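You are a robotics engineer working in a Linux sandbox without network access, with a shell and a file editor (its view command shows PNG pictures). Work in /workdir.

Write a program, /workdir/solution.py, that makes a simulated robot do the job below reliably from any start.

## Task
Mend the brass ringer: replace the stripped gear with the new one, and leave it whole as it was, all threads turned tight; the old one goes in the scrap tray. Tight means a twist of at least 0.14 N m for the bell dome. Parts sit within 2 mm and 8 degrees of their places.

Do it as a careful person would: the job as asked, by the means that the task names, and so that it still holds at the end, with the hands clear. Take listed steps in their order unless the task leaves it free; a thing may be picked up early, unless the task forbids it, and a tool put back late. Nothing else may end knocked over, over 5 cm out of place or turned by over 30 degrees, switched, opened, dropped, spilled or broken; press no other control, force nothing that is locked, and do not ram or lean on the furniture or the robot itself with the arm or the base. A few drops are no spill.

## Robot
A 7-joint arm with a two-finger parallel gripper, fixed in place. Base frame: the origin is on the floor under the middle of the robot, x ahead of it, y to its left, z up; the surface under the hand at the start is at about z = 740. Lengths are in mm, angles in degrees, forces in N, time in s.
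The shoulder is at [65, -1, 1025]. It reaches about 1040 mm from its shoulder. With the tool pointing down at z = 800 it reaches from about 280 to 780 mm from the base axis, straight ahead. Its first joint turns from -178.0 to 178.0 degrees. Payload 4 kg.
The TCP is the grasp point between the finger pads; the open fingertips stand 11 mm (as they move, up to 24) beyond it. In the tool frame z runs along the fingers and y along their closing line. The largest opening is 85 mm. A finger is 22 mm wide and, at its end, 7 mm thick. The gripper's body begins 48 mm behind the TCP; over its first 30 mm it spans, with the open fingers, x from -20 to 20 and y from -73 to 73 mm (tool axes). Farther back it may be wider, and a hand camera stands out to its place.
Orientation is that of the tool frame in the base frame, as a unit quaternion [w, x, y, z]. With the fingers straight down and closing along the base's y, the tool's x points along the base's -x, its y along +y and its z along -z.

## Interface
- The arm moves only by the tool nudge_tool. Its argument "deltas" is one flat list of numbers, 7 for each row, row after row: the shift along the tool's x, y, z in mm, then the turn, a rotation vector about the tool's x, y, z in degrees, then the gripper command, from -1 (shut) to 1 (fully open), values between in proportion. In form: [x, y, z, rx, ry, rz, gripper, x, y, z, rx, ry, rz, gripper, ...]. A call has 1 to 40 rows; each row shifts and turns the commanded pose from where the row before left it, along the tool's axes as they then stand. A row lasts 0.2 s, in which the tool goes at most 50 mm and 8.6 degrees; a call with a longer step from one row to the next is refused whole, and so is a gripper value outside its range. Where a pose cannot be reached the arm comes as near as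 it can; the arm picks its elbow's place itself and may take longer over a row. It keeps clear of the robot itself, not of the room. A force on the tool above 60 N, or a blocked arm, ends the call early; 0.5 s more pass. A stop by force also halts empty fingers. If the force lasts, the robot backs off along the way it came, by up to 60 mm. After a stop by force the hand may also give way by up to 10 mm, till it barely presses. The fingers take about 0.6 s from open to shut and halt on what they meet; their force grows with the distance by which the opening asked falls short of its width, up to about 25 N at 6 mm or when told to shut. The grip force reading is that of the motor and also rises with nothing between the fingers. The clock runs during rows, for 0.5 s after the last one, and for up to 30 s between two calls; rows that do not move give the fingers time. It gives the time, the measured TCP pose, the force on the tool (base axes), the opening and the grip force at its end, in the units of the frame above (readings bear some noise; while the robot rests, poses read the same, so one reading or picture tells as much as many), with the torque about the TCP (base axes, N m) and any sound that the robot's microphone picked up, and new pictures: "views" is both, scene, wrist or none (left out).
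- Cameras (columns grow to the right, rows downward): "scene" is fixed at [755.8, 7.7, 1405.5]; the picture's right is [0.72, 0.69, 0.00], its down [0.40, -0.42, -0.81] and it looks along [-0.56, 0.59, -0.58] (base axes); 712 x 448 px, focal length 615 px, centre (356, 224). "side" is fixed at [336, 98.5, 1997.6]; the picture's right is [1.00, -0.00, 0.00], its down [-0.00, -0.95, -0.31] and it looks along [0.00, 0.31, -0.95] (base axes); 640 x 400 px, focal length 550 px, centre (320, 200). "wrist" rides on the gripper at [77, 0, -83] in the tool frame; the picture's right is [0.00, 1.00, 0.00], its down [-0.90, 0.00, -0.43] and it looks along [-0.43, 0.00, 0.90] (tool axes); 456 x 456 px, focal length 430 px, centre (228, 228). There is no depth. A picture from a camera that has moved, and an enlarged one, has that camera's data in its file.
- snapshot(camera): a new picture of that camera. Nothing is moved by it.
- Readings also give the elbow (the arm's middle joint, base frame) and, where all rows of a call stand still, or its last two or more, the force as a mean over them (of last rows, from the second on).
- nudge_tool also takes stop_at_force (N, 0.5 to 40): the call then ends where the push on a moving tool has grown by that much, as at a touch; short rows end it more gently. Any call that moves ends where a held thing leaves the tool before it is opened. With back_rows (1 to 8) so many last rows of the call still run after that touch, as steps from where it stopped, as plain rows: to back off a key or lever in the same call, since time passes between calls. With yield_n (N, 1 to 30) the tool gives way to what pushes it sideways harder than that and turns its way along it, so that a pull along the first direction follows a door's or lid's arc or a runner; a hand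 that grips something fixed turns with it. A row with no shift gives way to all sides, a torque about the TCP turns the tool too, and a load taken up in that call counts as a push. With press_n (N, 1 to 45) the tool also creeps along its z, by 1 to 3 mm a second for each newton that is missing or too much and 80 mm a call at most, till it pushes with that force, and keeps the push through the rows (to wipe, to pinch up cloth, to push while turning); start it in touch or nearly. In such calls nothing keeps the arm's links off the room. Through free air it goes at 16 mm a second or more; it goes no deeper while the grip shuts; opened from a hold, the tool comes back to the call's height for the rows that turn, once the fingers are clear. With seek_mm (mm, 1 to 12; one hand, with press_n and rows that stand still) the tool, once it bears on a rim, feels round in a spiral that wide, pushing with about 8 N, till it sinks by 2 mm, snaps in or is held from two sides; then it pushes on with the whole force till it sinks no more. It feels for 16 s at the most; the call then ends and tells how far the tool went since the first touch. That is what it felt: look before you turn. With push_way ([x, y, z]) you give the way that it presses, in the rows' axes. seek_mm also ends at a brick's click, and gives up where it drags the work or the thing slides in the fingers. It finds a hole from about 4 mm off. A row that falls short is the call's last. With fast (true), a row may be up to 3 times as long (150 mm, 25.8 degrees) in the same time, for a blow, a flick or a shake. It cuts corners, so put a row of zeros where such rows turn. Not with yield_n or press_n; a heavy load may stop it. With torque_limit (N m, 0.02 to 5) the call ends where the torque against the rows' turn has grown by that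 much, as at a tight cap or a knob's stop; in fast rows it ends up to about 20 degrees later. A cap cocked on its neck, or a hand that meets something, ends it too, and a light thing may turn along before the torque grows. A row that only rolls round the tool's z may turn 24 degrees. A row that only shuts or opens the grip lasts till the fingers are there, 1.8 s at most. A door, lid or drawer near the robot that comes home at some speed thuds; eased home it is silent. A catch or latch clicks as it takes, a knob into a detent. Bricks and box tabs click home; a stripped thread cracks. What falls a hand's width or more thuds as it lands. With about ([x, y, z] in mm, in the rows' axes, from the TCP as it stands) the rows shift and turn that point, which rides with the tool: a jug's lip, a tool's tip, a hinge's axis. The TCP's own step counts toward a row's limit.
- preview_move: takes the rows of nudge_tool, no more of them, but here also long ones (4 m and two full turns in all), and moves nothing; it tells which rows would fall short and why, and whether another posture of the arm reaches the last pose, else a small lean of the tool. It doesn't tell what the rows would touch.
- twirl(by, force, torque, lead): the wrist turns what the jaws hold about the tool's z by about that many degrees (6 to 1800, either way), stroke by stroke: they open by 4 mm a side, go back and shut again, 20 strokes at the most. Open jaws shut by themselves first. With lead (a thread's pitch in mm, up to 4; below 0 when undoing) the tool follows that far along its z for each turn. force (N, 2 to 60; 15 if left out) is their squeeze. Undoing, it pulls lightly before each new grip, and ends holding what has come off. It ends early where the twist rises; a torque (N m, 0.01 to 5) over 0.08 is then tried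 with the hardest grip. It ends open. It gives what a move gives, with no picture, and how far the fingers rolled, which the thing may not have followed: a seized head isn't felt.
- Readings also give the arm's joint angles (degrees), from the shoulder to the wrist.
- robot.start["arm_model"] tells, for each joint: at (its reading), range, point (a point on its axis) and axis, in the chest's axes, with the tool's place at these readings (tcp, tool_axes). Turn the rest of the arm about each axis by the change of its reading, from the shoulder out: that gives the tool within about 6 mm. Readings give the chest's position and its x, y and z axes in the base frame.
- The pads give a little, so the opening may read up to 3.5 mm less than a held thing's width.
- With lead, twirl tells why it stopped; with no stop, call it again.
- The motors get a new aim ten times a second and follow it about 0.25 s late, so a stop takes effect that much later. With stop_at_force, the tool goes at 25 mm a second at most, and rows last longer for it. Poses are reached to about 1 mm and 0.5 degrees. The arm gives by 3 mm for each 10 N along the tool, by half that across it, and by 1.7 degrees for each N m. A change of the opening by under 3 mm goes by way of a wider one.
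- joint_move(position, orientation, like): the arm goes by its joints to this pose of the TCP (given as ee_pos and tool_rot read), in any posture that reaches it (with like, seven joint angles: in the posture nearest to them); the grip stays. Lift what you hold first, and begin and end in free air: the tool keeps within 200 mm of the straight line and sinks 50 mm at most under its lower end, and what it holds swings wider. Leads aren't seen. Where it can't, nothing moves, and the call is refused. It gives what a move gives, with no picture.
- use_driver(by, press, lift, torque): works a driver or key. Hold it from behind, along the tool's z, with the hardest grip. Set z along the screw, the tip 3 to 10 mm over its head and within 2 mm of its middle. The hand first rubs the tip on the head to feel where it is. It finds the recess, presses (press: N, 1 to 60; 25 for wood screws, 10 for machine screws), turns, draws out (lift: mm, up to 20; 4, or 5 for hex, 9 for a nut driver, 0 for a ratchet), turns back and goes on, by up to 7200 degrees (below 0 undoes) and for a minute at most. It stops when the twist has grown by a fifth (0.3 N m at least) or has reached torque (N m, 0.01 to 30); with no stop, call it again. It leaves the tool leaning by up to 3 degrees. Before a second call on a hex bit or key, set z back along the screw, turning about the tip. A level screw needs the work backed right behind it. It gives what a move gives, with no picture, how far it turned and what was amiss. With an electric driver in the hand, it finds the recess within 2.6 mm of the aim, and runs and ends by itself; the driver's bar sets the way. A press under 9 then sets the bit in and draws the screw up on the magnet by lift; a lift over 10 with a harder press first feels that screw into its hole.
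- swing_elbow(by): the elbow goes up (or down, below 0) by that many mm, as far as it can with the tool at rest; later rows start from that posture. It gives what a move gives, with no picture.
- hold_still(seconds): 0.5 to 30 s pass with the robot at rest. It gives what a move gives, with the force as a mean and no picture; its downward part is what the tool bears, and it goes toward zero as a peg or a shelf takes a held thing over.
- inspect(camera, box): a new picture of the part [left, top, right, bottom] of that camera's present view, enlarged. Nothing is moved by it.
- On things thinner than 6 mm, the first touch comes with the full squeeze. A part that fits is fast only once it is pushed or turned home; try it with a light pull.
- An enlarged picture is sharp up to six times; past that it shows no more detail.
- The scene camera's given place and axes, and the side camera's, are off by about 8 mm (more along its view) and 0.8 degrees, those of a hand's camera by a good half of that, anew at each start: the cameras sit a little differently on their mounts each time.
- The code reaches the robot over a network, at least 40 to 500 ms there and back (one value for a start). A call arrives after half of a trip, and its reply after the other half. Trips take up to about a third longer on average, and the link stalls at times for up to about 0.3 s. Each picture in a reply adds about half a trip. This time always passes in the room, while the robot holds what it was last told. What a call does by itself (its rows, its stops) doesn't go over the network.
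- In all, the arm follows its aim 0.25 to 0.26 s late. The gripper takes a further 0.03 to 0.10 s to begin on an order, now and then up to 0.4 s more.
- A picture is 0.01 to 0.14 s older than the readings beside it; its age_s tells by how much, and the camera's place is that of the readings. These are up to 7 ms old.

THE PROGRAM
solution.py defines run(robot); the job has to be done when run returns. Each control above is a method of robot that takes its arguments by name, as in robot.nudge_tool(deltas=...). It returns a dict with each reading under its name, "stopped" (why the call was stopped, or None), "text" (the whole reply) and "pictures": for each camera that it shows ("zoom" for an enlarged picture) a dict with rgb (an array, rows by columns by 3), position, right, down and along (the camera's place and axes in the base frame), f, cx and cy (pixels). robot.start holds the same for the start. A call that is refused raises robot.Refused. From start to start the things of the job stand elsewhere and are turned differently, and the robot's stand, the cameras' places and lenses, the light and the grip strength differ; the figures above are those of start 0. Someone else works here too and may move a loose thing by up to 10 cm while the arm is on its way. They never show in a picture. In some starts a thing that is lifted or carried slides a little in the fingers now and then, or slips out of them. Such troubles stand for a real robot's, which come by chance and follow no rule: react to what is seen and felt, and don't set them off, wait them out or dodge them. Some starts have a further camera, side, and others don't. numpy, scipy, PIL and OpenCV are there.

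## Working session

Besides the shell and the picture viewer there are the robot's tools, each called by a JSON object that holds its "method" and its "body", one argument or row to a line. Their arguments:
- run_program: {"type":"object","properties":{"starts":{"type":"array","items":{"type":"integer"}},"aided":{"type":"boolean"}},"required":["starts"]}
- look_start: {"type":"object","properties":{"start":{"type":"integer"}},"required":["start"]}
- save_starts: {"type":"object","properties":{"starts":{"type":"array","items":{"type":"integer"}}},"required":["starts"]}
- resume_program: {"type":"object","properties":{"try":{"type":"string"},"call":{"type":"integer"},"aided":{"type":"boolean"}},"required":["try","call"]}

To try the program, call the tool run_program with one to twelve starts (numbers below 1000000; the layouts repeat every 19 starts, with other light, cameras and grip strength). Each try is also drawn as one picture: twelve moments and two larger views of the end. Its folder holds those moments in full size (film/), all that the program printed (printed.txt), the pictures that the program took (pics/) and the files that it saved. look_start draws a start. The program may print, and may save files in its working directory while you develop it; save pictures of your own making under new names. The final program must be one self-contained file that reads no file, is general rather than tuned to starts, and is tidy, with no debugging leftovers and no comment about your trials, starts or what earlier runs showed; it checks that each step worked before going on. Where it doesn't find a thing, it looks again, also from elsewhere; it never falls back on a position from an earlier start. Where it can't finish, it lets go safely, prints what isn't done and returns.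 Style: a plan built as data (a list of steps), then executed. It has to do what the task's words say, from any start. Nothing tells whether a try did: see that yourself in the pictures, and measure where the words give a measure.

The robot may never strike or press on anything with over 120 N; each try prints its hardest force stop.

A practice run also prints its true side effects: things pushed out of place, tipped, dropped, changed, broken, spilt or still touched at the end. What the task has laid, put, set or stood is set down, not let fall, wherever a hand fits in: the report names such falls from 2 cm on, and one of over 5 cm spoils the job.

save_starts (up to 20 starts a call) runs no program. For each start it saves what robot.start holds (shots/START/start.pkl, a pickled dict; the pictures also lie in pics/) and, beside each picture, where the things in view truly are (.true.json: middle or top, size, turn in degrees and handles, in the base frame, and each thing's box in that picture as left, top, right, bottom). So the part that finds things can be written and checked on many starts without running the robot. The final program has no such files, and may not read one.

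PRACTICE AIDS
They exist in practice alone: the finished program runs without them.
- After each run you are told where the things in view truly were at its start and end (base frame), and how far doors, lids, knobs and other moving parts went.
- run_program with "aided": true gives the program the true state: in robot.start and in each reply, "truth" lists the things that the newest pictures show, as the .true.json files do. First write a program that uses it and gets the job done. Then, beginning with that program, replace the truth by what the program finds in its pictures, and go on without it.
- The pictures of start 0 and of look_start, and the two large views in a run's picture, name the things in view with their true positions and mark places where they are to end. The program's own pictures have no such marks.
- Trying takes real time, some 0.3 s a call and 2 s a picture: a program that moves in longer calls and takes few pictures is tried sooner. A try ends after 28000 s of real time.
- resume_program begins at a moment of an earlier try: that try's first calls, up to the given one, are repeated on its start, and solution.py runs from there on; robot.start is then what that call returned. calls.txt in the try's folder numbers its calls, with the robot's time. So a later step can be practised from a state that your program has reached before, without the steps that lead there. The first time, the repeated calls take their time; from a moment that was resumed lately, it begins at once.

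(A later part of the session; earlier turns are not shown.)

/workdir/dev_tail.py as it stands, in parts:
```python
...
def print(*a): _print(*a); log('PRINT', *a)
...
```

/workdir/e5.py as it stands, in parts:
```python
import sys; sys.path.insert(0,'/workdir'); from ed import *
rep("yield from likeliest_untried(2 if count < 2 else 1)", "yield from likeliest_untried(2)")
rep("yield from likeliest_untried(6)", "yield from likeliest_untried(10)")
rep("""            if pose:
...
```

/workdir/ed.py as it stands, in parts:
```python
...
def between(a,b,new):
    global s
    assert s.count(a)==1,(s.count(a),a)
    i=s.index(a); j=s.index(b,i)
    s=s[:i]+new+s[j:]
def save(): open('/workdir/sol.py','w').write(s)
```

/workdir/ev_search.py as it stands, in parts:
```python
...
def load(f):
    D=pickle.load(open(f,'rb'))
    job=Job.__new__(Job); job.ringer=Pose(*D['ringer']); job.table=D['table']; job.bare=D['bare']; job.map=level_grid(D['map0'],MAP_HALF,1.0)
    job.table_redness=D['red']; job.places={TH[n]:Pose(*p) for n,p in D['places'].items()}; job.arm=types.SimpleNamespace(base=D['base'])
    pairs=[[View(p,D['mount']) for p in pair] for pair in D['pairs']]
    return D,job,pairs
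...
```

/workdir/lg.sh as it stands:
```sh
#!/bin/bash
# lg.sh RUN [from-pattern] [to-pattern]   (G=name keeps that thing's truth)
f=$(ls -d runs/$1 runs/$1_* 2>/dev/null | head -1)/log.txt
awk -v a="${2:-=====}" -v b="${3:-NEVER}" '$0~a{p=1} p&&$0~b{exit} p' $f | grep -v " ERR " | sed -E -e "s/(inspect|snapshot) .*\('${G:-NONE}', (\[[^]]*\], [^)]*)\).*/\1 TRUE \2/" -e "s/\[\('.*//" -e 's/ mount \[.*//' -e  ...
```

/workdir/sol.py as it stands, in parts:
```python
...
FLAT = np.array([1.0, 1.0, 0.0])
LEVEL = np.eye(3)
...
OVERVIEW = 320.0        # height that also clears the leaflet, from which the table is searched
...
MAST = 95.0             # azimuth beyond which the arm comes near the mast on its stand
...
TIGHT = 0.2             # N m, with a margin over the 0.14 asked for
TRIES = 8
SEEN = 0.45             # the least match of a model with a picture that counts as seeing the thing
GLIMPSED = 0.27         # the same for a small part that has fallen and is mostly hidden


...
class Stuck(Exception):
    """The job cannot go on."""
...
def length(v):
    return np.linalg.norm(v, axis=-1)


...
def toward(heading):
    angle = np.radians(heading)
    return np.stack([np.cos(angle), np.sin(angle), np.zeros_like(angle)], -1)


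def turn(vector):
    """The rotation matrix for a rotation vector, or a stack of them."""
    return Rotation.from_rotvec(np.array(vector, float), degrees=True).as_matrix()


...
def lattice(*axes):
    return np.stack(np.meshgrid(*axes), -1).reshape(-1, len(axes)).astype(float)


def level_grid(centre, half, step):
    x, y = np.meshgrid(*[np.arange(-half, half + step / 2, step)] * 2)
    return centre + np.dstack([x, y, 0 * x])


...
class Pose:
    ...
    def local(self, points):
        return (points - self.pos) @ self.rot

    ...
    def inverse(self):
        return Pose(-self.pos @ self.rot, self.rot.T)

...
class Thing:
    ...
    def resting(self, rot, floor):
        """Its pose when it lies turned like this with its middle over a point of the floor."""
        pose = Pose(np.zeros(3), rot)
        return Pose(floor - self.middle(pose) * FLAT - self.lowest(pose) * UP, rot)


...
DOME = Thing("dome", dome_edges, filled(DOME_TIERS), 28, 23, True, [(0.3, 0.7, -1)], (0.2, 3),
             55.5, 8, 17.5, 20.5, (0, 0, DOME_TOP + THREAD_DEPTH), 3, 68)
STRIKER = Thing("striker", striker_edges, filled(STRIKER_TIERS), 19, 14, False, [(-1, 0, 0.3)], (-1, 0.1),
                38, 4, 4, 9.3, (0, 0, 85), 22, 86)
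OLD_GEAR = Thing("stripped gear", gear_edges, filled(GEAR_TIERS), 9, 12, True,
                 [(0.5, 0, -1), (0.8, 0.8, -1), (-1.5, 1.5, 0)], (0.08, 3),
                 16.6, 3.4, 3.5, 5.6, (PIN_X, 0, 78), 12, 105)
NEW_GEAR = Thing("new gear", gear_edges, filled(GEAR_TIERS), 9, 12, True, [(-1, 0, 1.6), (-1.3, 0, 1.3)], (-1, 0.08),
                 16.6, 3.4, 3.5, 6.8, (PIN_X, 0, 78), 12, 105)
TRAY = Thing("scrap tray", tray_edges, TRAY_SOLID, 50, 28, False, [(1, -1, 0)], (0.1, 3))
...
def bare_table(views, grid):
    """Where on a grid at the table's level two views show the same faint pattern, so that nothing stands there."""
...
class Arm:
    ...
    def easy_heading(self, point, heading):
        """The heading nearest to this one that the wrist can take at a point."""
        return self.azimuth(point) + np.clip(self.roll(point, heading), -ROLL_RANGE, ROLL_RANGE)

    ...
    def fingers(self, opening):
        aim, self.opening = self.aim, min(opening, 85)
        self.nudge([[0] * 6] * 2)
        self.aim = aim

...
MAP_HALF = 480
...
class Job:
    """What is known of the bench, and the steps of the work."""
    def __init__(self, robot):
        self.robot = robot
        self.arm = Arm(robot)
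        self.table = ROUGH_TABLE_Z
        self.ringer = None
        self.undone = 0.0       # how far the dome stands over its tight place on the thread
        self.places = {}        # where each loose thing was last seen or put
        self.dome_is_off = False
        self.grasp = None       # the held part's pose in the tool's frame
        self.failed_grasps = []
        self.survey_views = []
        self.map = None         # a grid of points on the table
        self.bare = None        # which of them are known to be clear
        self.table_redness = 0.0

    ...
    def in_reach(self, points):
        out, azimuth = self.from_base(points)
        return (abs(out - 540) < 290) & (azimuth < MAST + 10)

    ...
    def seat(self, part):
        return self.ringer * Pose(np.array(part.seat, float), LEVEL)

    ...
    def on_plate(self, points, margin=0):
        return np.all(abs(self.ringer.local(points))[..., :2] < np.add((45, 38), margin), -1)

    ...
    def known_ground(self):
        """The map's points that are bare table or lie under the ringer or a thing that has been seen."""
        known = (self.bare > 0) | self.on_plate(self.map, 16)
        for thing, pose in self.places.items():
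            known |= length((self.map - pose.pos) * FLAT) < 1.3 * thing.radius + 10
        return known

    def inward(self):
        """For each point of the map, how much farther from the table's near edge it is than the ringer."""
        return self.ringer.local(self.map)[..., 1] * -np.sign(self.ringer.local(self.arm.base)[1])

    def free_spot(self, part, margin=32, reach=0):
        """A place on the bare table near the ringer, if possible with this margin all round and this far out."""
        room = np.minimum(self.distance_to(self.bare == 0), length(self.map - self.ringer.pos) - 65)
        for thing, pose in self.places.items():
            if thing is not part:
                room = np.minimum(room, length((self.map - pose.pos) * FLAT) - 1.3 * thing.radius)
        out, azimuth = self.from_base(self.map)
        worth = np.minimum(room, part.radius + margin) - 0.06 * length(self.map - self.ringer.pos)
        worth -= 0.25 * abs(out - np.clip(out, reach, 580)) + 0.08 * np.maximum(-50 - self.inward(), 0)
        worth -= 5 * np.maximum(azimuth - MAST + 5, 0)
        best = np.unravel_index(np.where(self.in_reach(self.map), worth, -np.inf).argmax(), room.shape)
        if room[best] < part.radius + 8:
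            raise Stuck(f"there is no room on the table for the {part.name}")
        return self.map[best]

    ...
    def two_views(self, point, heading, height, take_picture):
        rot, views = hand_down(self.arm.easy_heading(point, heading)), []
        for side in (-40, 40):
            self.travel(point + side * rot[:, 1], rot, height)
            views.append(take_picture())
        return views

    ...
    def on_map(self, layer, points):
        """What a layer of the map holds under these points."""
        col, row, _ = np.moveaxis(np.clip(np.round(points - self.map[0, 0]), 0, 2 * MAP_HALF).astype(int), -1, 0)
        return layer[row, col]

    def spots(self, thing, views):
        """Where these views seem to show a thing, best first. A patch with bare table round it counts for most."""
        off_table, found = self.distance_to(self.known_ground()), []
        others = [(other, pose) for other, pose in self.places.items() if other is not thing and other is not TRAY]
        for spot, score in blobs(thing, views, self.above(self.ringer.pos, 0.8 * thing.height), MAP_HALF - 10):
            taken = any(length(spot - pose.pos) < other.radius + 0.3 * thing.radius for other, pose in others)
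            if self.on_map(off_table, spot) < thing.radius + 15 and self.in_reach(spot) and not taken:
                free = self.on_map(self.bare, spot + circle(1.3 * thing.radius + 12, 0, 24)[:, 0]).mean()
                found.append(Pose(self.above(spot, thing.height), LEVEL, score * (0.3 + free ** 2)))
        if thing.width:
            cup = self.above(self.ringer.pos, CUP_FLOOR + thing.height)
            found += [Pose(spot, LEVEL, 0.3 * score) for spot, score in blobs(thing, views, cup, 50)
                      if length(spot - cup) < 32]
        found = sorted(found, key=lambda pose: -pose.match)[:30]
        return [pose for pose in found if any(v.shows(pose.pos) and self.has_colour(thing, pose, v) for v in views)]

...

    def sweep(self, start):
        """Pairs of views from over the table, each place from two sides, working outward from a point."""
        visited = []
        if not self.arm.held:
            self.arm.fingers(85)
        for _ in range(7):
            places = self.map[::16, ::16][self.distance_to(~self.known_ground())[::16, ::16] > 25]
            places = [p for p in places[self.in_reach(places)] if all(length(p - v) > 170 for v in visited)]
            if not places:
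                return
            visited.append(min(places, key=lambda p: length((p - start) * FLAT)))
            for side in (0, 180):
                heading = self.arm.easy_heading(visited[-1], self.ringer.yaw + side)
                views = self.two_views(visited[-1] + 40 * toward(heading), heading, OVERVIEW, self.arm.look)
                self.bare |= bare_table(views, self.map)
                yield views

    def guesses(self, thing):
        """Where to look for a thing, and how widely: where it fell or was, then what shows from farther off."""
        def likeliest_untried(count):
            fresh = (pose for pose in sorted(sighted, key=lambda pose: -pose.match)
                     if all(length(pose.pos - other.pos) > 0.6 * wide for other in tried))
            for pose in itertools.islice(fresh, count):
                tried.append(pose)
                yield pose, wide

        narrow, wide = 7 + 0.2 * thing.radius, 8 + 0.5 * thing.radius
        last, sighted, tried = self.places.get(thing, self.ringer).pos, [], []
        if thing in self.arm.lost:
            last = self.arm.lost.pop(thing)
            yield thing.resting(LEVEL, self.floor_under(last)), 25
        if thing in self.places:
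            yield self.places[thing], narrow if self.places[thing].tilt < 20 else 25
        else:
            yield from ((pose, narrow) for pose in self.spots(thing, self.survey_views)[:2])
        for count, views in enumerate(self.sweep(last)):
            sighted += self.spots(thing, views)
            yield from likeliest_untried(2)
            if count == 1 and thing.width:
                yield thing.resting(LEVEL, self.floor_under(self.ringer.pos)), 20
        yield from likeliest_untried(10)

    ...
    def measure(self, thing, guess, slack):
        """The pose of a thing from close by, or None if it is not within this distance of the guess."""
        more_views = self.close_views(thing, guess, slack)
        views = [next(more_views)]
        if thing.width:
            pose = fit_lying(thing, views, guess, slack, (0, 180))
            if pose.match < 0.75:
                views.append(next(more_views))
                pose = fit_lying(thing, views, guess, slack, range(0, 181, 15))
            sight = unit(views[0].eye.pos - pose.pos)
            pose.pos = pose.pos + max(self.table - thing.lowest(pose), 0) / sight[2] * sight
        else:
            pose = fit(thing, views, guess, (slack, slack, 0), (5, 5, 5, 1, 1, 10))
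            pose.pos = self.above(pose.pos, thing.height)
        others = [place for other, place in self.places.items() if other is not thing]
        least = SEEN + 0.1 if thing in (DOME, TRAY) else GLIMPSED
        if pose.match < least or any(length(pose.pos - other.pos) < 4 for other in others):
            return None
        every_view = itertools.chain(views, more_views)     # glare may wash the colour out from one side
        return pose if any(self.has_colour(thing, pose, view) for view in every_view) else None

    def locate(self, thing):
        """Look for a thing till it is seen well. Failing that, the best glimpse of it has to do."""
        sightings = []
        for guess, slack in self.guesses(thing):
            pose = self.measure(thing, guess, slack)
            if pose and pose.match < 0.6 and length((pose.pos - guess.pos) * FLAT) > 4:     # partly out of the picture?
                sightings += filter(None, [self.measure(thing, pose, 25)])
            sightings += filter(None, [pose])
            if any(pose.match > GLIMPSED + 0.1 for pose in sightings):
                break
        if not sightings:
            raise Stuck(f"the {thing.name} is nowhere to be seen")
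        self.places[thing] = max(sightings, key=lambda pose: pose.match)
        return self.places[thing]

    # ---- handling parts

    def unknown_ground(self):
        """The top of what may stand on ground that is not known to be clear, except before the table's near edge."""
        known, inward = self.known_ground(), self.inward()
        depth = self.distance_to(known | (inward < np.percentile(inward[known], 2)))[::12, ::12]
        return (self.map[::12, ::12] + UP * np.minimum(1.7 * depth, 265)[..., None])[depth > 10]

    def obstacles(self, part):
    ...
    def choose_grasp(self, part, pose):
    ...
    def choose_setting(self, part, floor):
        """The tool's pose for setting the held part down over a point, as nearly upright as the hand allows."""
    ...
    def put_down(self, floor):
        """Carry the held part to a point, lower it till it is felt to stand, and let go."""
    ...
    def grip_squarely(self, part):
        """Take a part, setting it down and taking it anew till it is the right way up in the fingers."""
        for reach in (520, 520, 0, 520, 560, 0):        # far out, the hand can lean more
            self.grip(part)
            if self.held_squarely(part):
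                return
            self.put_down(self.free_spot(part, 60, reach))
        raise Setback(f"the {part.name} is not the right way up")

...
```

{"method": "run_program", "body": {
  "starts": [3000,3001,3003,3006,3008,3009],
  "aided": true
}}

```text
start 3000: the program ran to its end; ended at 1099 s after 393 calls; force stops 0; side effects: none; picture: runs/057_start3000/film.png
truly, at the start (base frame, mm): new gear middle [363.0, -618.0, 746.0], turned 179.0 degrees; bell dome middle [522.0, -423.0, 826.0], turned -135.0 degrees; scrap tray top [382.0, -451.0, 744.0], turned -79.0 degrees; scrap tray middle [382.0, -451.0, 754.0], turned -79.0 degrees
truly, at the end (base frame, mm): new gear middle [511.0, -434.0, 812.0], turned 11.0 degrees; bell dome middle [522.0, -423.0, 826.0], turned 103.0 degrees; stripped gear middle [381.0, -450.0, 750.0], turned -147.0 degrees; scrap tray top [382.0, -451.0, 744.0], turned -79.0 degrees; leaflet middle [649.0, -538.0, 873.0], turned -138.0 degrees; scrap tray middle [382.0, -451.0, 754.0], turned -79.0 degrees; swarf magnet middle [218.0, -635.0, 751.0], turned -135.0 degrees
set the dome aside: the dome has left the fingers
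set the striker aside: the striker has left the fingers
put the stripped gear in the scrap tray: the stripped gear has left the fingers
fit the new gear: the new gear has left the fingers
fit the striker: the striker has left the fingers
put the dome on and screw it tight: the dome has left the fingers
The ringer is mended.

start 3001: the program ran to its end; ended at 1032 s after 341 calls; force stops 0; side effects: none; picture: runs/057_start3001/film.png
truly, at the start (base frame, mm): new gear middle [168.0, 388.0, 746.0], turned -95.0 degrees; bell dome middle [230.0, 468.0, 826.0], turned 0.0 degrees; scrap tray top [406.0, 461.0, 744.0], turned -115.0 degrees
truly, at the end (base frame, mm): new gear middle [246.0, 468.0, 812.0], turned -169.0 degrees; bell dome middle [230.0, 468.0, 826.0], turned 120.0 degrees; stripped gear middle [404.0, 461.0, 750.0], turned -21.0 degrees; scrap tray top [406.0, 461.0, 744.0], turned -115.0 degrees; leaflet middle [230.0, 644.0, 873.0], turned 0.0 degrees; scrap tray middle [406.0, 461.0, 754.0], turned -115.0 degrees; swarf magnet middle [595.0, 403.0, 751.0], turned 0.0 degrees
set the dome aside: the dome has left the fingers
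set the striker aside: the striker has left the fingers
put the stripped gear in the scrap tray: the stripped gear has left the fingers
fit the new gear: the new gear has left the fingers
fit the striker: the striker has left the fingers
put the dome on and screw it tight: the dome has left the fingers
The ringer is mended.

start 3003: the program ran to its end; ended at 8177 s after 1291 calls; force stops 0; side effects: rb striker on the floor; picture: runs/057_start3003/film.png
truly, at the start (base frame, mm): new gear middle [297.0, 423.0, 747.0], turned 2.0 degrees; bell dome middle [330.0, 468.0, 826.0], turned 0.0 degrees; scrap tray top [475.0, 483.0, 744.0], turned -6.0 degrees
truly, at the end (base frame, mm): new gear middle [346.0, 468.0, 812.0], turned -3.0 degrees; bell dome middle [223.0, 411.0, 752.0], turned -39.0 degrees; stripped gear middle [468.0, 440.0, 752.0], turned 11.0 degrees; scrap tray top [465.0, 437.0, 744.0], turned 5.0 degrees; leaflet middle [27.0, 645.0, 873.0], turned 2.0 degrees
set the dome aside: the dome has left the fingers
set the striker aside: the striker has left the fingers
put the stripped gear in the scrap tray: the stripped gear has left the fingers
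fit the new gear: the new gear has left the fingers
fit the striker: the striker is no longer where it was
fit the striker: the striker has left the fingers
fit the striker: the hand did not get to [134. 607. 885.] (out of reach)
fit the striker: the hand did not get to [343. 579. 798.] (stopped in row 2: the force on the tool changed by as much as was asked; the commanded pose now lies on the row's line, as far along as the tool got)
fit the striker: the hand did not get to [148. 684. 885.] (stopped in row 10: the arm was blocked (hand on something outside); the commanded pose is now the measured one)
fit the striker: the hand did not get to [221. 621. 885.] (out of reach)
fit the striker: the hand did not get to [128. 686. 885.] (stopped in row 8: the arm was blocked (hand on something outside); the commanded pose is now the measured one)
fit the striker: the hand did not get to [ 84. 621. 885.] (out of reach)
Not done: fit the striker; put the dome on and screw it tight; take the hand away

start 3006: the program ran to its end; ended at 12130 s after 1729 calls; force stops 0; side effects: rb striker on the floor; picture: runs/057_start3006/film.png
truly, at the start (base frame, mm): new gear middle [249.0, -321.0, 746.0], turned 150.0 degrees; bell dome middle [368.0, -330.0, 826.0], turned -90.0 degrees; scrap tray top [351.0, -475.0, 744.0], turned -40.0 degrees
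truly, at the end (base frame, mm): new gear middle [249.0, -321.0, 746.0], turned 150.0 degrees; bell dome middle [324.0, -213.0, 752.0], turned -27.0 degrees; stripped gear middle [368.0, -345.0, 812.0], turned -82.0 degrees; scrap tray top [351.0, -475.0, 744.0], turned -40.0 degrees; scrap tray middle [351.0, -475.0, 754.0], turned -40.0 degrees; leaflet middle [554.0, -521.0, 873.0], turned -90.0 degrees; swarf magnet middle [303.0, -695.0, 751.0], turned -90.0 degrees; brush wheel middle [388.0, -733.0, 765.0], turned -90.0 degrees; wiper pad middle [293.0, -760.0, 754.0], turned -90.0 degrees; brush wheel middle [388.0, -801.0, 765.0], turned -90.0 degrees; brush stand middle [388.0, -793.0, 754.0], turned -90.0 degrees
set the dome aside: the dome has left the fingers
set the striker aside: the striker has left the fingers
set the striker aside: the hand did not get to [ 460. -337.  885.] (stopped in row 28: the arm was blocked (hand on something outside); the commanded pose is now the measured one)
set the striker aside: the hand did not get to [ 609. -287. 1060.] (stopped in row 18: the arm was blocked (hand on something outside); the commanded pose is now the measured one)
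set the striker aside: the fingers did not close on the striker
set the striker aside: the fingers did not close on the striker
set the striker aside: the fingers did not close on the striker
set the striker aside: the fingers did not close on the striker
set the striker aside: the striker is no longer where it was
Not done: set the striker aside; put the stripped gear in the scrap tray; inspect the bare pin; fit the new gear; fit the striker; put the dome on and screw it tight; take the hand away

start 3008: the program ran to its end; ended at 3977 s after 951 calls; force stops 0; side effects: none; picture: runs/057_start3008/film.png
truly, at the start (base frame, mm): new gear middle [461.0, 402.0, 746.0], turned 57.0 degrees; bell dome middle [330.0, 518.0, 826.0], turned 0.0 degrees; scrap tray top [535.0, 483.0, 744.0], turned 0.0 degrees; leaflet middle [399.0, 692.0, 873.0], turned 2.0 degrees; scrap tray middle [535.0, 483.0, 754.0], turned 0.0 degrees
truly, at the end (base frame, mm): new gear middle [346.0, 518.0, 812.0], turned 45.0 degrees; bell striker middle [109.0, 537.0, 747.0], turned 34.0 degrees; bell dome middle [208.0, 458.0, 752.0], turned 38.0 degrees; stripped gear middle [538.0, 482.0, 751.0], turned -45.0 degrees; scrap tray top [535.0, 483.0, 744.0], turned 0.0 degrees; leaflet middle [399.0, 692.0, 873.0], turned 2.0 degrees; scrap tray middle [535.0, 483.0, 754.0], turned 0.0 degrees
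set the dome aside: the dome has left the fingers
set the striker aside: the striker has left the fingers
put the stripped gear in the scrap tray: the stripped gear has left the fingers
fit the new gear: the new gear has left the fingers
fit the striker: the striker has left the fingers
fit the striker: the striker is not the right way up
fit the striker: the striker is not the right way up
fit the striker: the striker is not the right way up
fit the striker: the striker is not the right way up
fit the striker: the striker is not the right way up
fit the striker: the striker is not the right way up
fit the striker: the striker is not the right way up
Not done: fit the striker; put the dome on and screw it tight; take the hand away

start 3009: the program ran to its end; ended at 822 s after 296 calls; force stops 0; side effects: none; picture: runs/057_start3009/film.png
truly, at the start (base frame, mm): new gear middle [517.0, 52.0, 746.0], turned 122.0 degrees; bell dome middle [529.0, 133.0, 826.0], turned -45.0 degrees; scrap tray top [618.0, -24.0, 744.0], turned 11.0 degrees; scrap tray middle [618.0, -24.0, 754.0], turned 11.0 degrees; swarf magnet middle [741.0, -171.0, 751.0], turned -45.0 degrees; leaflet middle [640.0, 275.0, 873.0], turned -45.0 degrees; brush wheel middle [828.0, -138.0, 765.0], turned -45.0 degrees; wiper pad middle [780.0, -224.0, 754.0], turned -45.0 degrees; brush wheel middle [876.0, -186.0, 765.0], turned -45.0 degrees; side brush middle [826.0, -263.0, 750.0], turned -45.0 degrees; brush stand middle [870.0, -180.0, 754.0], turned -45.0 degrees
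truly, at the end (base frame, mm): bell dome middle [529.0, 133.0, 826.0], turned 33.0 degrees; stripped gear middle [618.0, -27.0, 750.0], turned -59.0 degrees; scrap tray top [619.0, -24.0, 744.0], turned 11.0 degrees; leaflet middle [640.0, 275.0, 873.0], turned -45.0 degrees; scrap tray middle [619.0, -24.0, 754.0], turned 11.0 degrees; swarf magnet middle [741.0, -171.0, 751.0], turned -45.0 degrees
set the dome aside: the dome has left the fingers
set the striker aside: the striker has left the fingers
put the stripped gear in the scrap tray: the stripped gear has left the fingers
fit the new gear: the new gear has left the fingers
fit the striker: the striker has left the fingers
put the dome on and screw it tight: the dome has left the fingers
The ringer is mended.
```

```bash
cd /workdir; G="bell striker" W=150 ./lg.sh 057_start3008 "===== fit the striker" | grep -E "^(measure|PRINT|choose|DROP|free|held)" | head -48; echo; G="bell striker" W=150 ./lg.sh 057_start3006 "DROP striker" | grep -E "^(PRINT|choose|DROP)|^measure.*<|STOP" | head -24; echo; G="bell striker" W=150 ./lg.sh 057_start3003 "===== fit the striker" | grep -E "^(PRINT|choose|DROP)|^measure.*<|STOP" | head -24; for s in 3000 3001 3009; do echo $s vain $(grep -c "^measure.*None" runs/057_start$s/log.txt); done; for s in 3011 3004 3010 3001; do echo $s vain $(grep -c "^measure.*None" runs/056_start$s/log.txt); done; grep -h "^ringer" runs/057_start300[368]/log.txt | cut -c1-90 | uniq | head
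```

```text
measure  striker -> <[398.01 422.58 754.51] tilt 1.8 to -16 x -0.4 m 0.92> 
choose_grasp  striker -> <[397.89 422.61 768.02] tilt 180.0 to 0 x -0.4> 
held_squarely  striker -> True 
DROP striker 10 16 [ 60.49 -79.67 105.88]
PRINT fit the striker: the striker has left the fingers
measure  striker -> None 
measure  striker -> None 
measure  striker -> <[398.59 487.49 740.03] tilt 179.4 to 4 x 15.7 m 0.59> 
measure  striker -> <[398.69 487.44 740.22] tilt 179.3 to -33 x 30.0 m 0.60> 
choose_grasp  striker -> <[406.73 482.82 765.42] tilt 130.7 to 150 x 150.0> 
held_squarely  striker -> False 
free_spot  striker -> [107.81 537.91 738.92] 
choose_setting  striker -> <[117.35 537.9  762.96] tilt 130.0 to 180 x 180.0> 
measure  striker -> <[108.25 537.57 740.54] tilt 178.8 to 45 x 54.0 m 0.57> 
choose_grasp  striker -> <[117.81 536.17 766.08] tilt 130.7 to 173 x 175.1> 
held_squarely  striker -> False 
free_spot  striker -> [107.81 537.91 738.92] 
choose_setting  striker -> <[118.22 537.89 763.32] tilt 130.0 to 180 x 180.0> 
measure  striker -> <[108.33 538.34 740.28] tilt 179.0 to 69 x 102.8 m 0.60> 
choose_grasp  striker -> <[116.7  532.57 765.75] tilt 129.8 to 147 x 148.9> 
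held_squarely  striker -> False 
free_spot  striker -> [107.81 537.91 738.92] 
choose_setting  striker -> <[116.07 533.14 763.74] tilt 130.0 to 150 x 150.0> 
measure  striker -> <[107.57 537.83 740.2 ] tilt 179.0 to 61 x -21.5 m 0.58> 
choose_grasp  striker -> <[115.46 531.45 765.69] tilt 129.9 to 143 x 144.7> 
held_squarely  striker -> False 
free_spot  striker -> [107.81 537.91 738.92] 
choose_setting  striker -> <[116.23 533.08 763.8 ] tilt 130.0 to 150 x 150.0> 
measure  striker -> <[108.06 538.32 740.55] tilt 178.9 to 60 x 15.7 m 0.61> 
choose_grasp  striker -> <[117.85 538.03 766.1 ] tilt 130.5 to 180 x -178.2> 
held_squarely  striker -> False 
free_spot  striker -> [ 87.81 558.91 738.92] 
choose_setting  striker -> <[ 96.19 554.04 763.12] tilt 130.0 to 150 x 150.0> 
measure  striker -> <[ 89.07 558.86 740.22] tilt 179.1 to 56 x 8.7 m 0.62> 
choose_grasp  striker -> <[ 98.78 557.41 765.75] tilt 130.4 to 173 x 174.7> 
held_squarely  striker -> False 
free_spot  striker -> [107.81 537.91 738.92] 
choose_setting  striker -> <[116.96 537.91 762.62] tilt 130.0 to 180 x 180.0> 
PRINT fit the striker: the striker is not the right way up
measure  striker -> <[109.24 538.23 740.17] tilt 178.9 to 33 x -56.4 m 0.60> 
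choose_grasp  striker -> <[118.59 538.58 765.57] tilt 130.9 to -177 x -175.8> 
held_squarely  striker -> False 
free_spot  striker -> [107.81 537.91 738.92] 
choose_setting  striker -> <[117.24 537.89 763.45] tilt 130.0 to 180 x 180.0> 
measure  striker -> <[108.08 537.36 740.38] tilt 179.1 to 35 x -66.0 m 0.60> 
choose_grasp  striker -> <[117.56 536.1  765.83] tilt 130.7 to 173 x 174.7> 
held_squarely  striker -> False 
free_spot  striker -> [107.81 537.91 738.92] 

DROP striker 10 16 [ 20.4  -26.31 129.12]
PRINT set the striker aside: the striker has left the fingers
measure  striker -> <[ 369.4  -361.88  773.39] tilt 65.3 to 0 x -17.7 m 0.33> 
measure  striker -> <[ 372.16 -360.49  771.39] tilt 59.1 to 2 x -15.0 m 0.33> 
measure  striker -> <[ 364.55 -336.26  820.34] tilt 140.8 to 55 x -64.8 m 0.27> 
measure  striker -> <[ 349.04 -377.8   758.88] tilt 92.3 to -91 x -3.3 m 0.27> 
measure  striker -> <[ 293.83 -750.71  765.36] tilt 114.6 to 91 x 7.5 m 0.33> 
choose_grasp  striker -> <[ 407.53 -352.09  797.59] tilt 125.4 to -168 x 116.9> 
  #346 2091.9 nudge 40  [453.0, -355.9, 905.3] F [-2.9, 1.1, 4.9] gap 50.6 j7 31.5 j3 -19.4  STOP 28: the arm was blocked (hand on something outside);
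PRINT set the striker aside: the hand did not get to [ 460. -337.  885.] (STOP 28: the arm was blocked (hand on something outside); the commanded pose
measure  striker -> <[ 386.6  -377.72  758.83] tilt 93.7 to -90 x 0.3 m 0.29> 
measure  striker -> <[ 387.52 -377.49  760.01] tilt 92.8 to -90 x -0.0 m 0.30> 
  #486 3063.7 nudge 18  [576.0, -328.9, 1065.5] F [-4.7, -2.0, 0.7] gap 84.8 j7 -58.3 j3 15.8  STOP 18: the arm was blocked (hand on something outside
PRINT set the striker aside: the hand did not get to [ 609. -287. 1060.] (STOP 18: the arm was blocked (hand on something outside); the commanded pose
measure  striker -> <[ 350.76 -376.26  759.43] tilt 85.3 to -91 x -1.8 m 0.27> 
measure  striker -> <[ 481.98 -536.53  762.03] tilt 81.4 to -107 x -11.4 m 0.30> 
measure  striker -> <[ 349.46 -377.92  759.03] tilt 89.0 to -91 x -1.4 m 0.32> 
measure  striker -> <[ 373.09 -357.9   771.18] tilt 54.0 to 2 x -10.8 m 0.28> 
measure  striker -> <[ 362.81 -726.66  758.82] tilt 93.6 to -179 x -95.0 m 0.28> 
choose_grasp  striker -> <[ 349.32 -388.95  769.59] tilt 141.0 to 89 x 89.2> 
PRINT set the striker aside: the fingers did not close on the striker
measure  striker -> <[ 387.19 -377.31  758.88] tilt 90.4 to -89 x 1.5 m 0.30> 
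measure  striker -> <[ 349.61 -377.77  758.98] tilt 89.5 to -91 x -0.9 m 0.30> 
measure  striker -> <[ 350.3  -378.73  759.47] tilt 84.7 to -93 x -3.3 m 0.28> 

measure  striker -> <[410.69 384.64 754.44] tilt 1.1 to 139 x -14.9 m 0.92> 
choose_grasp  striker -> <[410.75 384.59 767.95] tilt 180.0 to 0 x -14.9> 
PRINT fit the striker: the striker is no longer where it was
measure  striker -> <[481.64 376.04 754.51] tilt 1.7 to 110 x -14.6 m 0.95> 
choose_grasp  striker -> <[481.68 375.93 768.02] tilt 180.0 to 0 x -14.6> 
DROP striker 14 17 [ 54.19 -25.37 112.35]
PRINT fit the striker: the striker has left the fingers
measure  striker -> <[377.79 450.05 758.62] tilt 96.4 to -0 x 178.9 m 0.29> 
measure  striker -> <[496.23 566.7  768.59] tilt 49.7 to -88 x 17.4 m 0.29> 
measure  striker -> <[497.59 566.96 766.6 ] tilt 50.7 to -80 x 21.8 m 0.28> 
measure  striker -> <[353.61 579.04 760.85] tilt 67.8 to 167 x 17.6 m 0.31> 
PRINT fit the striker: the hand did not get to [134. 607. 885.] (out of reach)
measure  striker -> <[500.45 571.58 769.88] tilt 50.3 to -94 x 17.6 m 0.28> 
measure  striker -> <[500.8  572.4  766.74] tilt 48.4 to -96 x 17.4 m 0.28> 
measure  striker -> <[358.17 583.89 760.11] tilt 68.3 to 169 x 18.0 m 0.30> 
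measure  striker -> <[547.   574.09 759.07] tilt 88.2 to -4 x -84.6 m 0.28> 
measure  striker -> <[519.68 570.8  760.44] tilt 72.0 to 83 x -4.6 m 0.27> 
measure  striker -> <[375.59 449.67 759.12] tilt 88.0 to -0 x -74.6 m 0.27> 
choose_grasp  striker -> <[356.95 580.75 773.69] tilt 149.3 to 8 x -23.9> 
  #630 3392.1 nudge 9 {sf: 6} [322.8, 573.0, 836.6] F [-0.8, -3.2, 2.5] gap 50.8 j7 -113.1 j3 19.8  STOP 2
PRINT fit the striker: the hand did not get to [343. 579. 798.] (STOP 2
measure  striker -> <[334.94 461.1  822.08] tilt 83.9 to 31 x -52.0 m 0.29> 
measure  striker -> <[335.31 461.27 820.95] tilt 81.9 to 28 x -56.1 m 0.28> 
measure  striker -> <[560.59 571.4  763.83] tilt 47.8 to 89 x 13.8 m 0.36> 
3000 vain 12
3001 vain 6
3009 vain 2
3011 vain 0
3004 vain 1
3010 vain 3
3001 vain 10
ringer <[329.96 468.96 738.99] tilt 0.0 to -42 x 0.1 m 0.38> table 738.9890853254155 offse
ringer <[330.42 469.1  740.11] tilt 0.0 to -33 x 0.0 m 0.00> table 740.1077587838457 offse
ringer <[ 367.65 -331.1   740.13] tilt 0.0 to -15 x -89.8 m 0.31> table 740.1296838864558 
ringer <[329.81 516.91 738.92] tilt 0.0 to -164 x -0.1 m 0.42> table 738.9147639721709 off
ringer <[330.04 517.12 740.1 ] tilt 0.0 to 46 x -0.0 m 0.00> table 740.0962303177464 offse
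```

```bash
cd /workdir && cp sol.py sol_v7.py && cat > e6.py <<'E'
import sys; sys.path.insert(0,'/workdir'); from ed import *
rep("TRIES = 8\n", "TRIES = 8               # for each step\nPATIENCE = 26           # how many close looks in the whole job may be in vain\n")
rep("GLIMPSED = 0.27         # the same for a small part that has fallen and is mostly hidden\n",
    "GLIMPSED = 0.37         # the same for a tilted gear or striker, which hides much of itself\n")
rep("        self.failed_grasps = []\n        self.survey_views = []\n",
    "        self.failed_grasps = []\n        self.failed_spots = []  # where setting a part down did not help to turn it\n        self.vain_looks = 0\n        self.survey_views = []\n")
rep('''    def inward(self):
        """For each point of the map, how much farther from the table's near edge it is than the ringer."""
        return self.ringer.local(self.map)[..., 1] * -np.sign(self.ringer.local(self.arm.base)[1])
''', '''    def inward(self, points):
        """How much farther from the table's near edge these points are than the ringer."""
        return self.ringer.local(points)[..., 1] * -np.sign(self.ringer.local(self.arm.base)[1])
''')
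rep("np.maximum(-50 - self.inward(), 0)", "np.maximum(-50 - self.inward(self.map), 0)")
rep("self.known_ground(), self.inward()", "self.known_ground(), self.inward(self.map)")
rep("        worth -= 5 * np.maximum(azimuth - MAST + 5, 0)\n",
    "        worth -= 5 * np.maximum(azimuth - MAST + 5, 0)\n        worth -= 25 * sum(length((self.map - spot) * FLAT) < 100 for spot in self.failed_spots)\n")
rep("""            if self.on_map(off_table, spot) < thing.radius + 15 and self.in_reach(spot) and not taken:
""", """            on_table = self.on_map(off_table, spot) < thing.radius + 15 and self.inward(spot) < 150
            if on_table and self.in_reach(spot) and not taken:
""")
between("    def sweep(self", "    def guesses(", '''    def sweep(self, start):
        """Pairs of views from over the table, each place from two sides, working along it from a point."""
        line = self.ringer.place(lattice(np.arange(-400, 401, 10), [0], [0]))
        places = list(line[self.in_reach(line)] - 30 * self.inward(self.ringer.place(LEVEL[1])) * self.ringer.rot[:, 1])
        if not self.arm.held:
            self.arm.fingers(85)
        while places:
            place = min(places, key=lambda p: length((p - start) * FLAT))
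            places = [p for p in places if length(p - place) > 190]
            for side in (0, 180):
                heading = self.arm.easy_heading(place, self.ringer.yaw + side)
                views = self.two_views(place + 40 * toward(heading), heading, OVERVIEW, self.arm.look)
                self.bare |= bare_table(views, self.map)
                yield views

'''.replace('''        line = self.ringer.place(lattice(np.arange(-400, 401, 10), [0], [0]))
        places = list(line[self.in_reach(line)] - 30 * self.inward(self.ringer.place(LEVEL[1])) * self.ringer.rot[:, 1])
''','''        lines = self.ringer.place(lattice(np.arange(-300, 301, 10), [-30, 30], [0]))
        places = list(lines[self.in_reach(lines) & (self.inward(lines) < 0)])
'''))
rep("yield from likeliest_untried(2)", "yield from likeliest_untried(2 if count < 2 else 1)")
rep("yield from likeliest_untried(10)", "yield from likeliest_untried(6)")
rep("""        least = SEEN + 0.1 if thing in (DOME, TRAY) else GLIMPSED
""", """        least = SEEN + 0.1 if thing in (DOME, TRAY) else GLIMPSED - 0.1 * self.on_plate(pose.pos, 15)
""")
between("    def locate(self", "    # ---- handling parts", '''    def locate(self, thing):
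        """Look for a thing till it is seen well. Failing that, a faint sighting behind the ringer has to do."""
        sightings, patient = [], self.vain_looks < PATIENCE
        for guess, slack in self.guesses(thing):
            pose = self.measure(thing, guess, slack)
            if pose and GLIMPSED < pose.match < 0.6 and length((pose.pos - guess.pos) * FLAT) > slack / 2:
                sightings.append(pose)      # it may lie partly outside the pictures
                pose = self.measure(thing, pose, 25)
            if pose and (patient or pose.match > GLIMPSED):
                sightings.append(pose)
            if any(pose.match > GLIMPSED for pose in sightings):
                break
            self.vain_looks += 1
            if self.vain_looks >= PATIENCE:
                break
        if not sightings:
            raise Stuck(f"the {thing.name} is nowhere to be seen")
        self.places[thing] = max(sightings, key=lambda pose: pose.match)
        return self.places[thing]

''')
rep("""            self.put_down(self.free_spot(part, 60, reach))
""", """            tilt, spot = self.places[part].tilt, self.free_spot(part, 60, reach)
            self.put_down(spot)
            if self.places[part].tilt > tilt - 20:
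                self.failed_spots.append(spot)
""")
rep("""        for reach in (520, 520, 0, 520, 560, 0):        # far out, the hand can lean more
""", """        for reach in (520, 520, 0, 520, 560):       # far out, the hand can lean more
""")
save()
E
python3 e6.py; awk 'length>120' sol.py; grep -n "inward" sol.py; cat > off1.py <<'E'
import sys,pickle,types,numpy as np,time
sys.path.insert(0,'/workdir')
from sol import *
np.set_printoptions(suppress=True,precision=0)
start=pickle.load(open('shots/6/start.pkl','rb')); sv=pickle.load(open('runs/057_start3008/state.pkl','rb'))
job=Job(types.SimpleNamespace(start=start)); vars(job).update(sv['state']); job.ringer=Pose(*sv['ringer']); job.map=level_grid(job.ringer.pos,MAP_HALF,1.0)
job.places={DOME:Pose(np.array([208,458,763.]),LEVEL),TRAY:Pose(np.array([535,483,768.]),LEVEL),OLD_GEAR:Pose(np.array([538,482,756.]),LEVEL),NEW_GEAR:job.seat(NEW_GEAR)}
pose=STRIKER.resting(turn([180,0,0]),np.array([398,487,740.]))
for reach in (520,520,0,520,560):
    job.places[STRIKER]=pose
    tool=job.choose_grasp(STRIKER,pose); job.grasp=tool.inverse()*pose; job.arm.aim=tool
    spot=job.free_spot(STRIKER,60,reach); st=job.choose_setting(STRIKER,spot); new=st*job.grasp
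    print(spot,'grasp tilt',round(tool.tilt),'set',round(st.tilt),'part',round(pose.tilt),'->',round(new.tilt),flush=True)
    if new.tilt>pose.tilt-20: job.failed_spots.append(spot)
    if new.tilt<80: break
    pose=STRIKER.resting(turn([180,0,0]),spot)
job.arm.held=True
job.two_views=lambda p,h,z,f: print('station',p,round(h)) or []
for v in job.sweep(job.ringer.pos): pass
E
timeout 200 python3 off1.py
```

```text
1004:    def inward(self, points):
1016:        worth -= 0.25 * abs(out - np.clip(out, reach, 580)) + 0.08 * np.maximum(-50 - self.inward(self.map), 0)
1048:            on_table = self.on_map(off_table, spot) < thing.radius + 15 and self.inward(spot) < 150
1067:        places = list(lines[self.in_reach(lines) & (self.inward(lines) < 0)])
1165:        known, inward = self.known_ground(), self.inward(self.map)
1166:        depth = self.distance_to(known | (inward < np.percentile(inward[known], 2)))[::12, ::12]
[117. 529. 740.] grasp tilt 130 set 130 part 180 -> 180
[418. 416. 740.] grasp tilt 130 set 130 part 180 -> 180
[ 85. 434. 740.] grasp tilt 120 set 130 part 180 -> 70
station [370. 487. 740.] 0
station [290. 487. 740.] 180
station [180. 487. 740.] 0
station [100. 487. 740.] 180
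station [570. 487. 740.] 0
station [490. 487. 740.] 180
```

```bash
cd /workdir && cp sol.py solution.py && python3 -c "import ast;ast.parse(open('solution.py').read())" && wc -l solution.py && awk 'length>120' solution.py | wc -l && python3 -m pyflakes solution.py 2>&1 | head
```

```text
1564 solution.py
0
python3.13: No module named pyflakes
```

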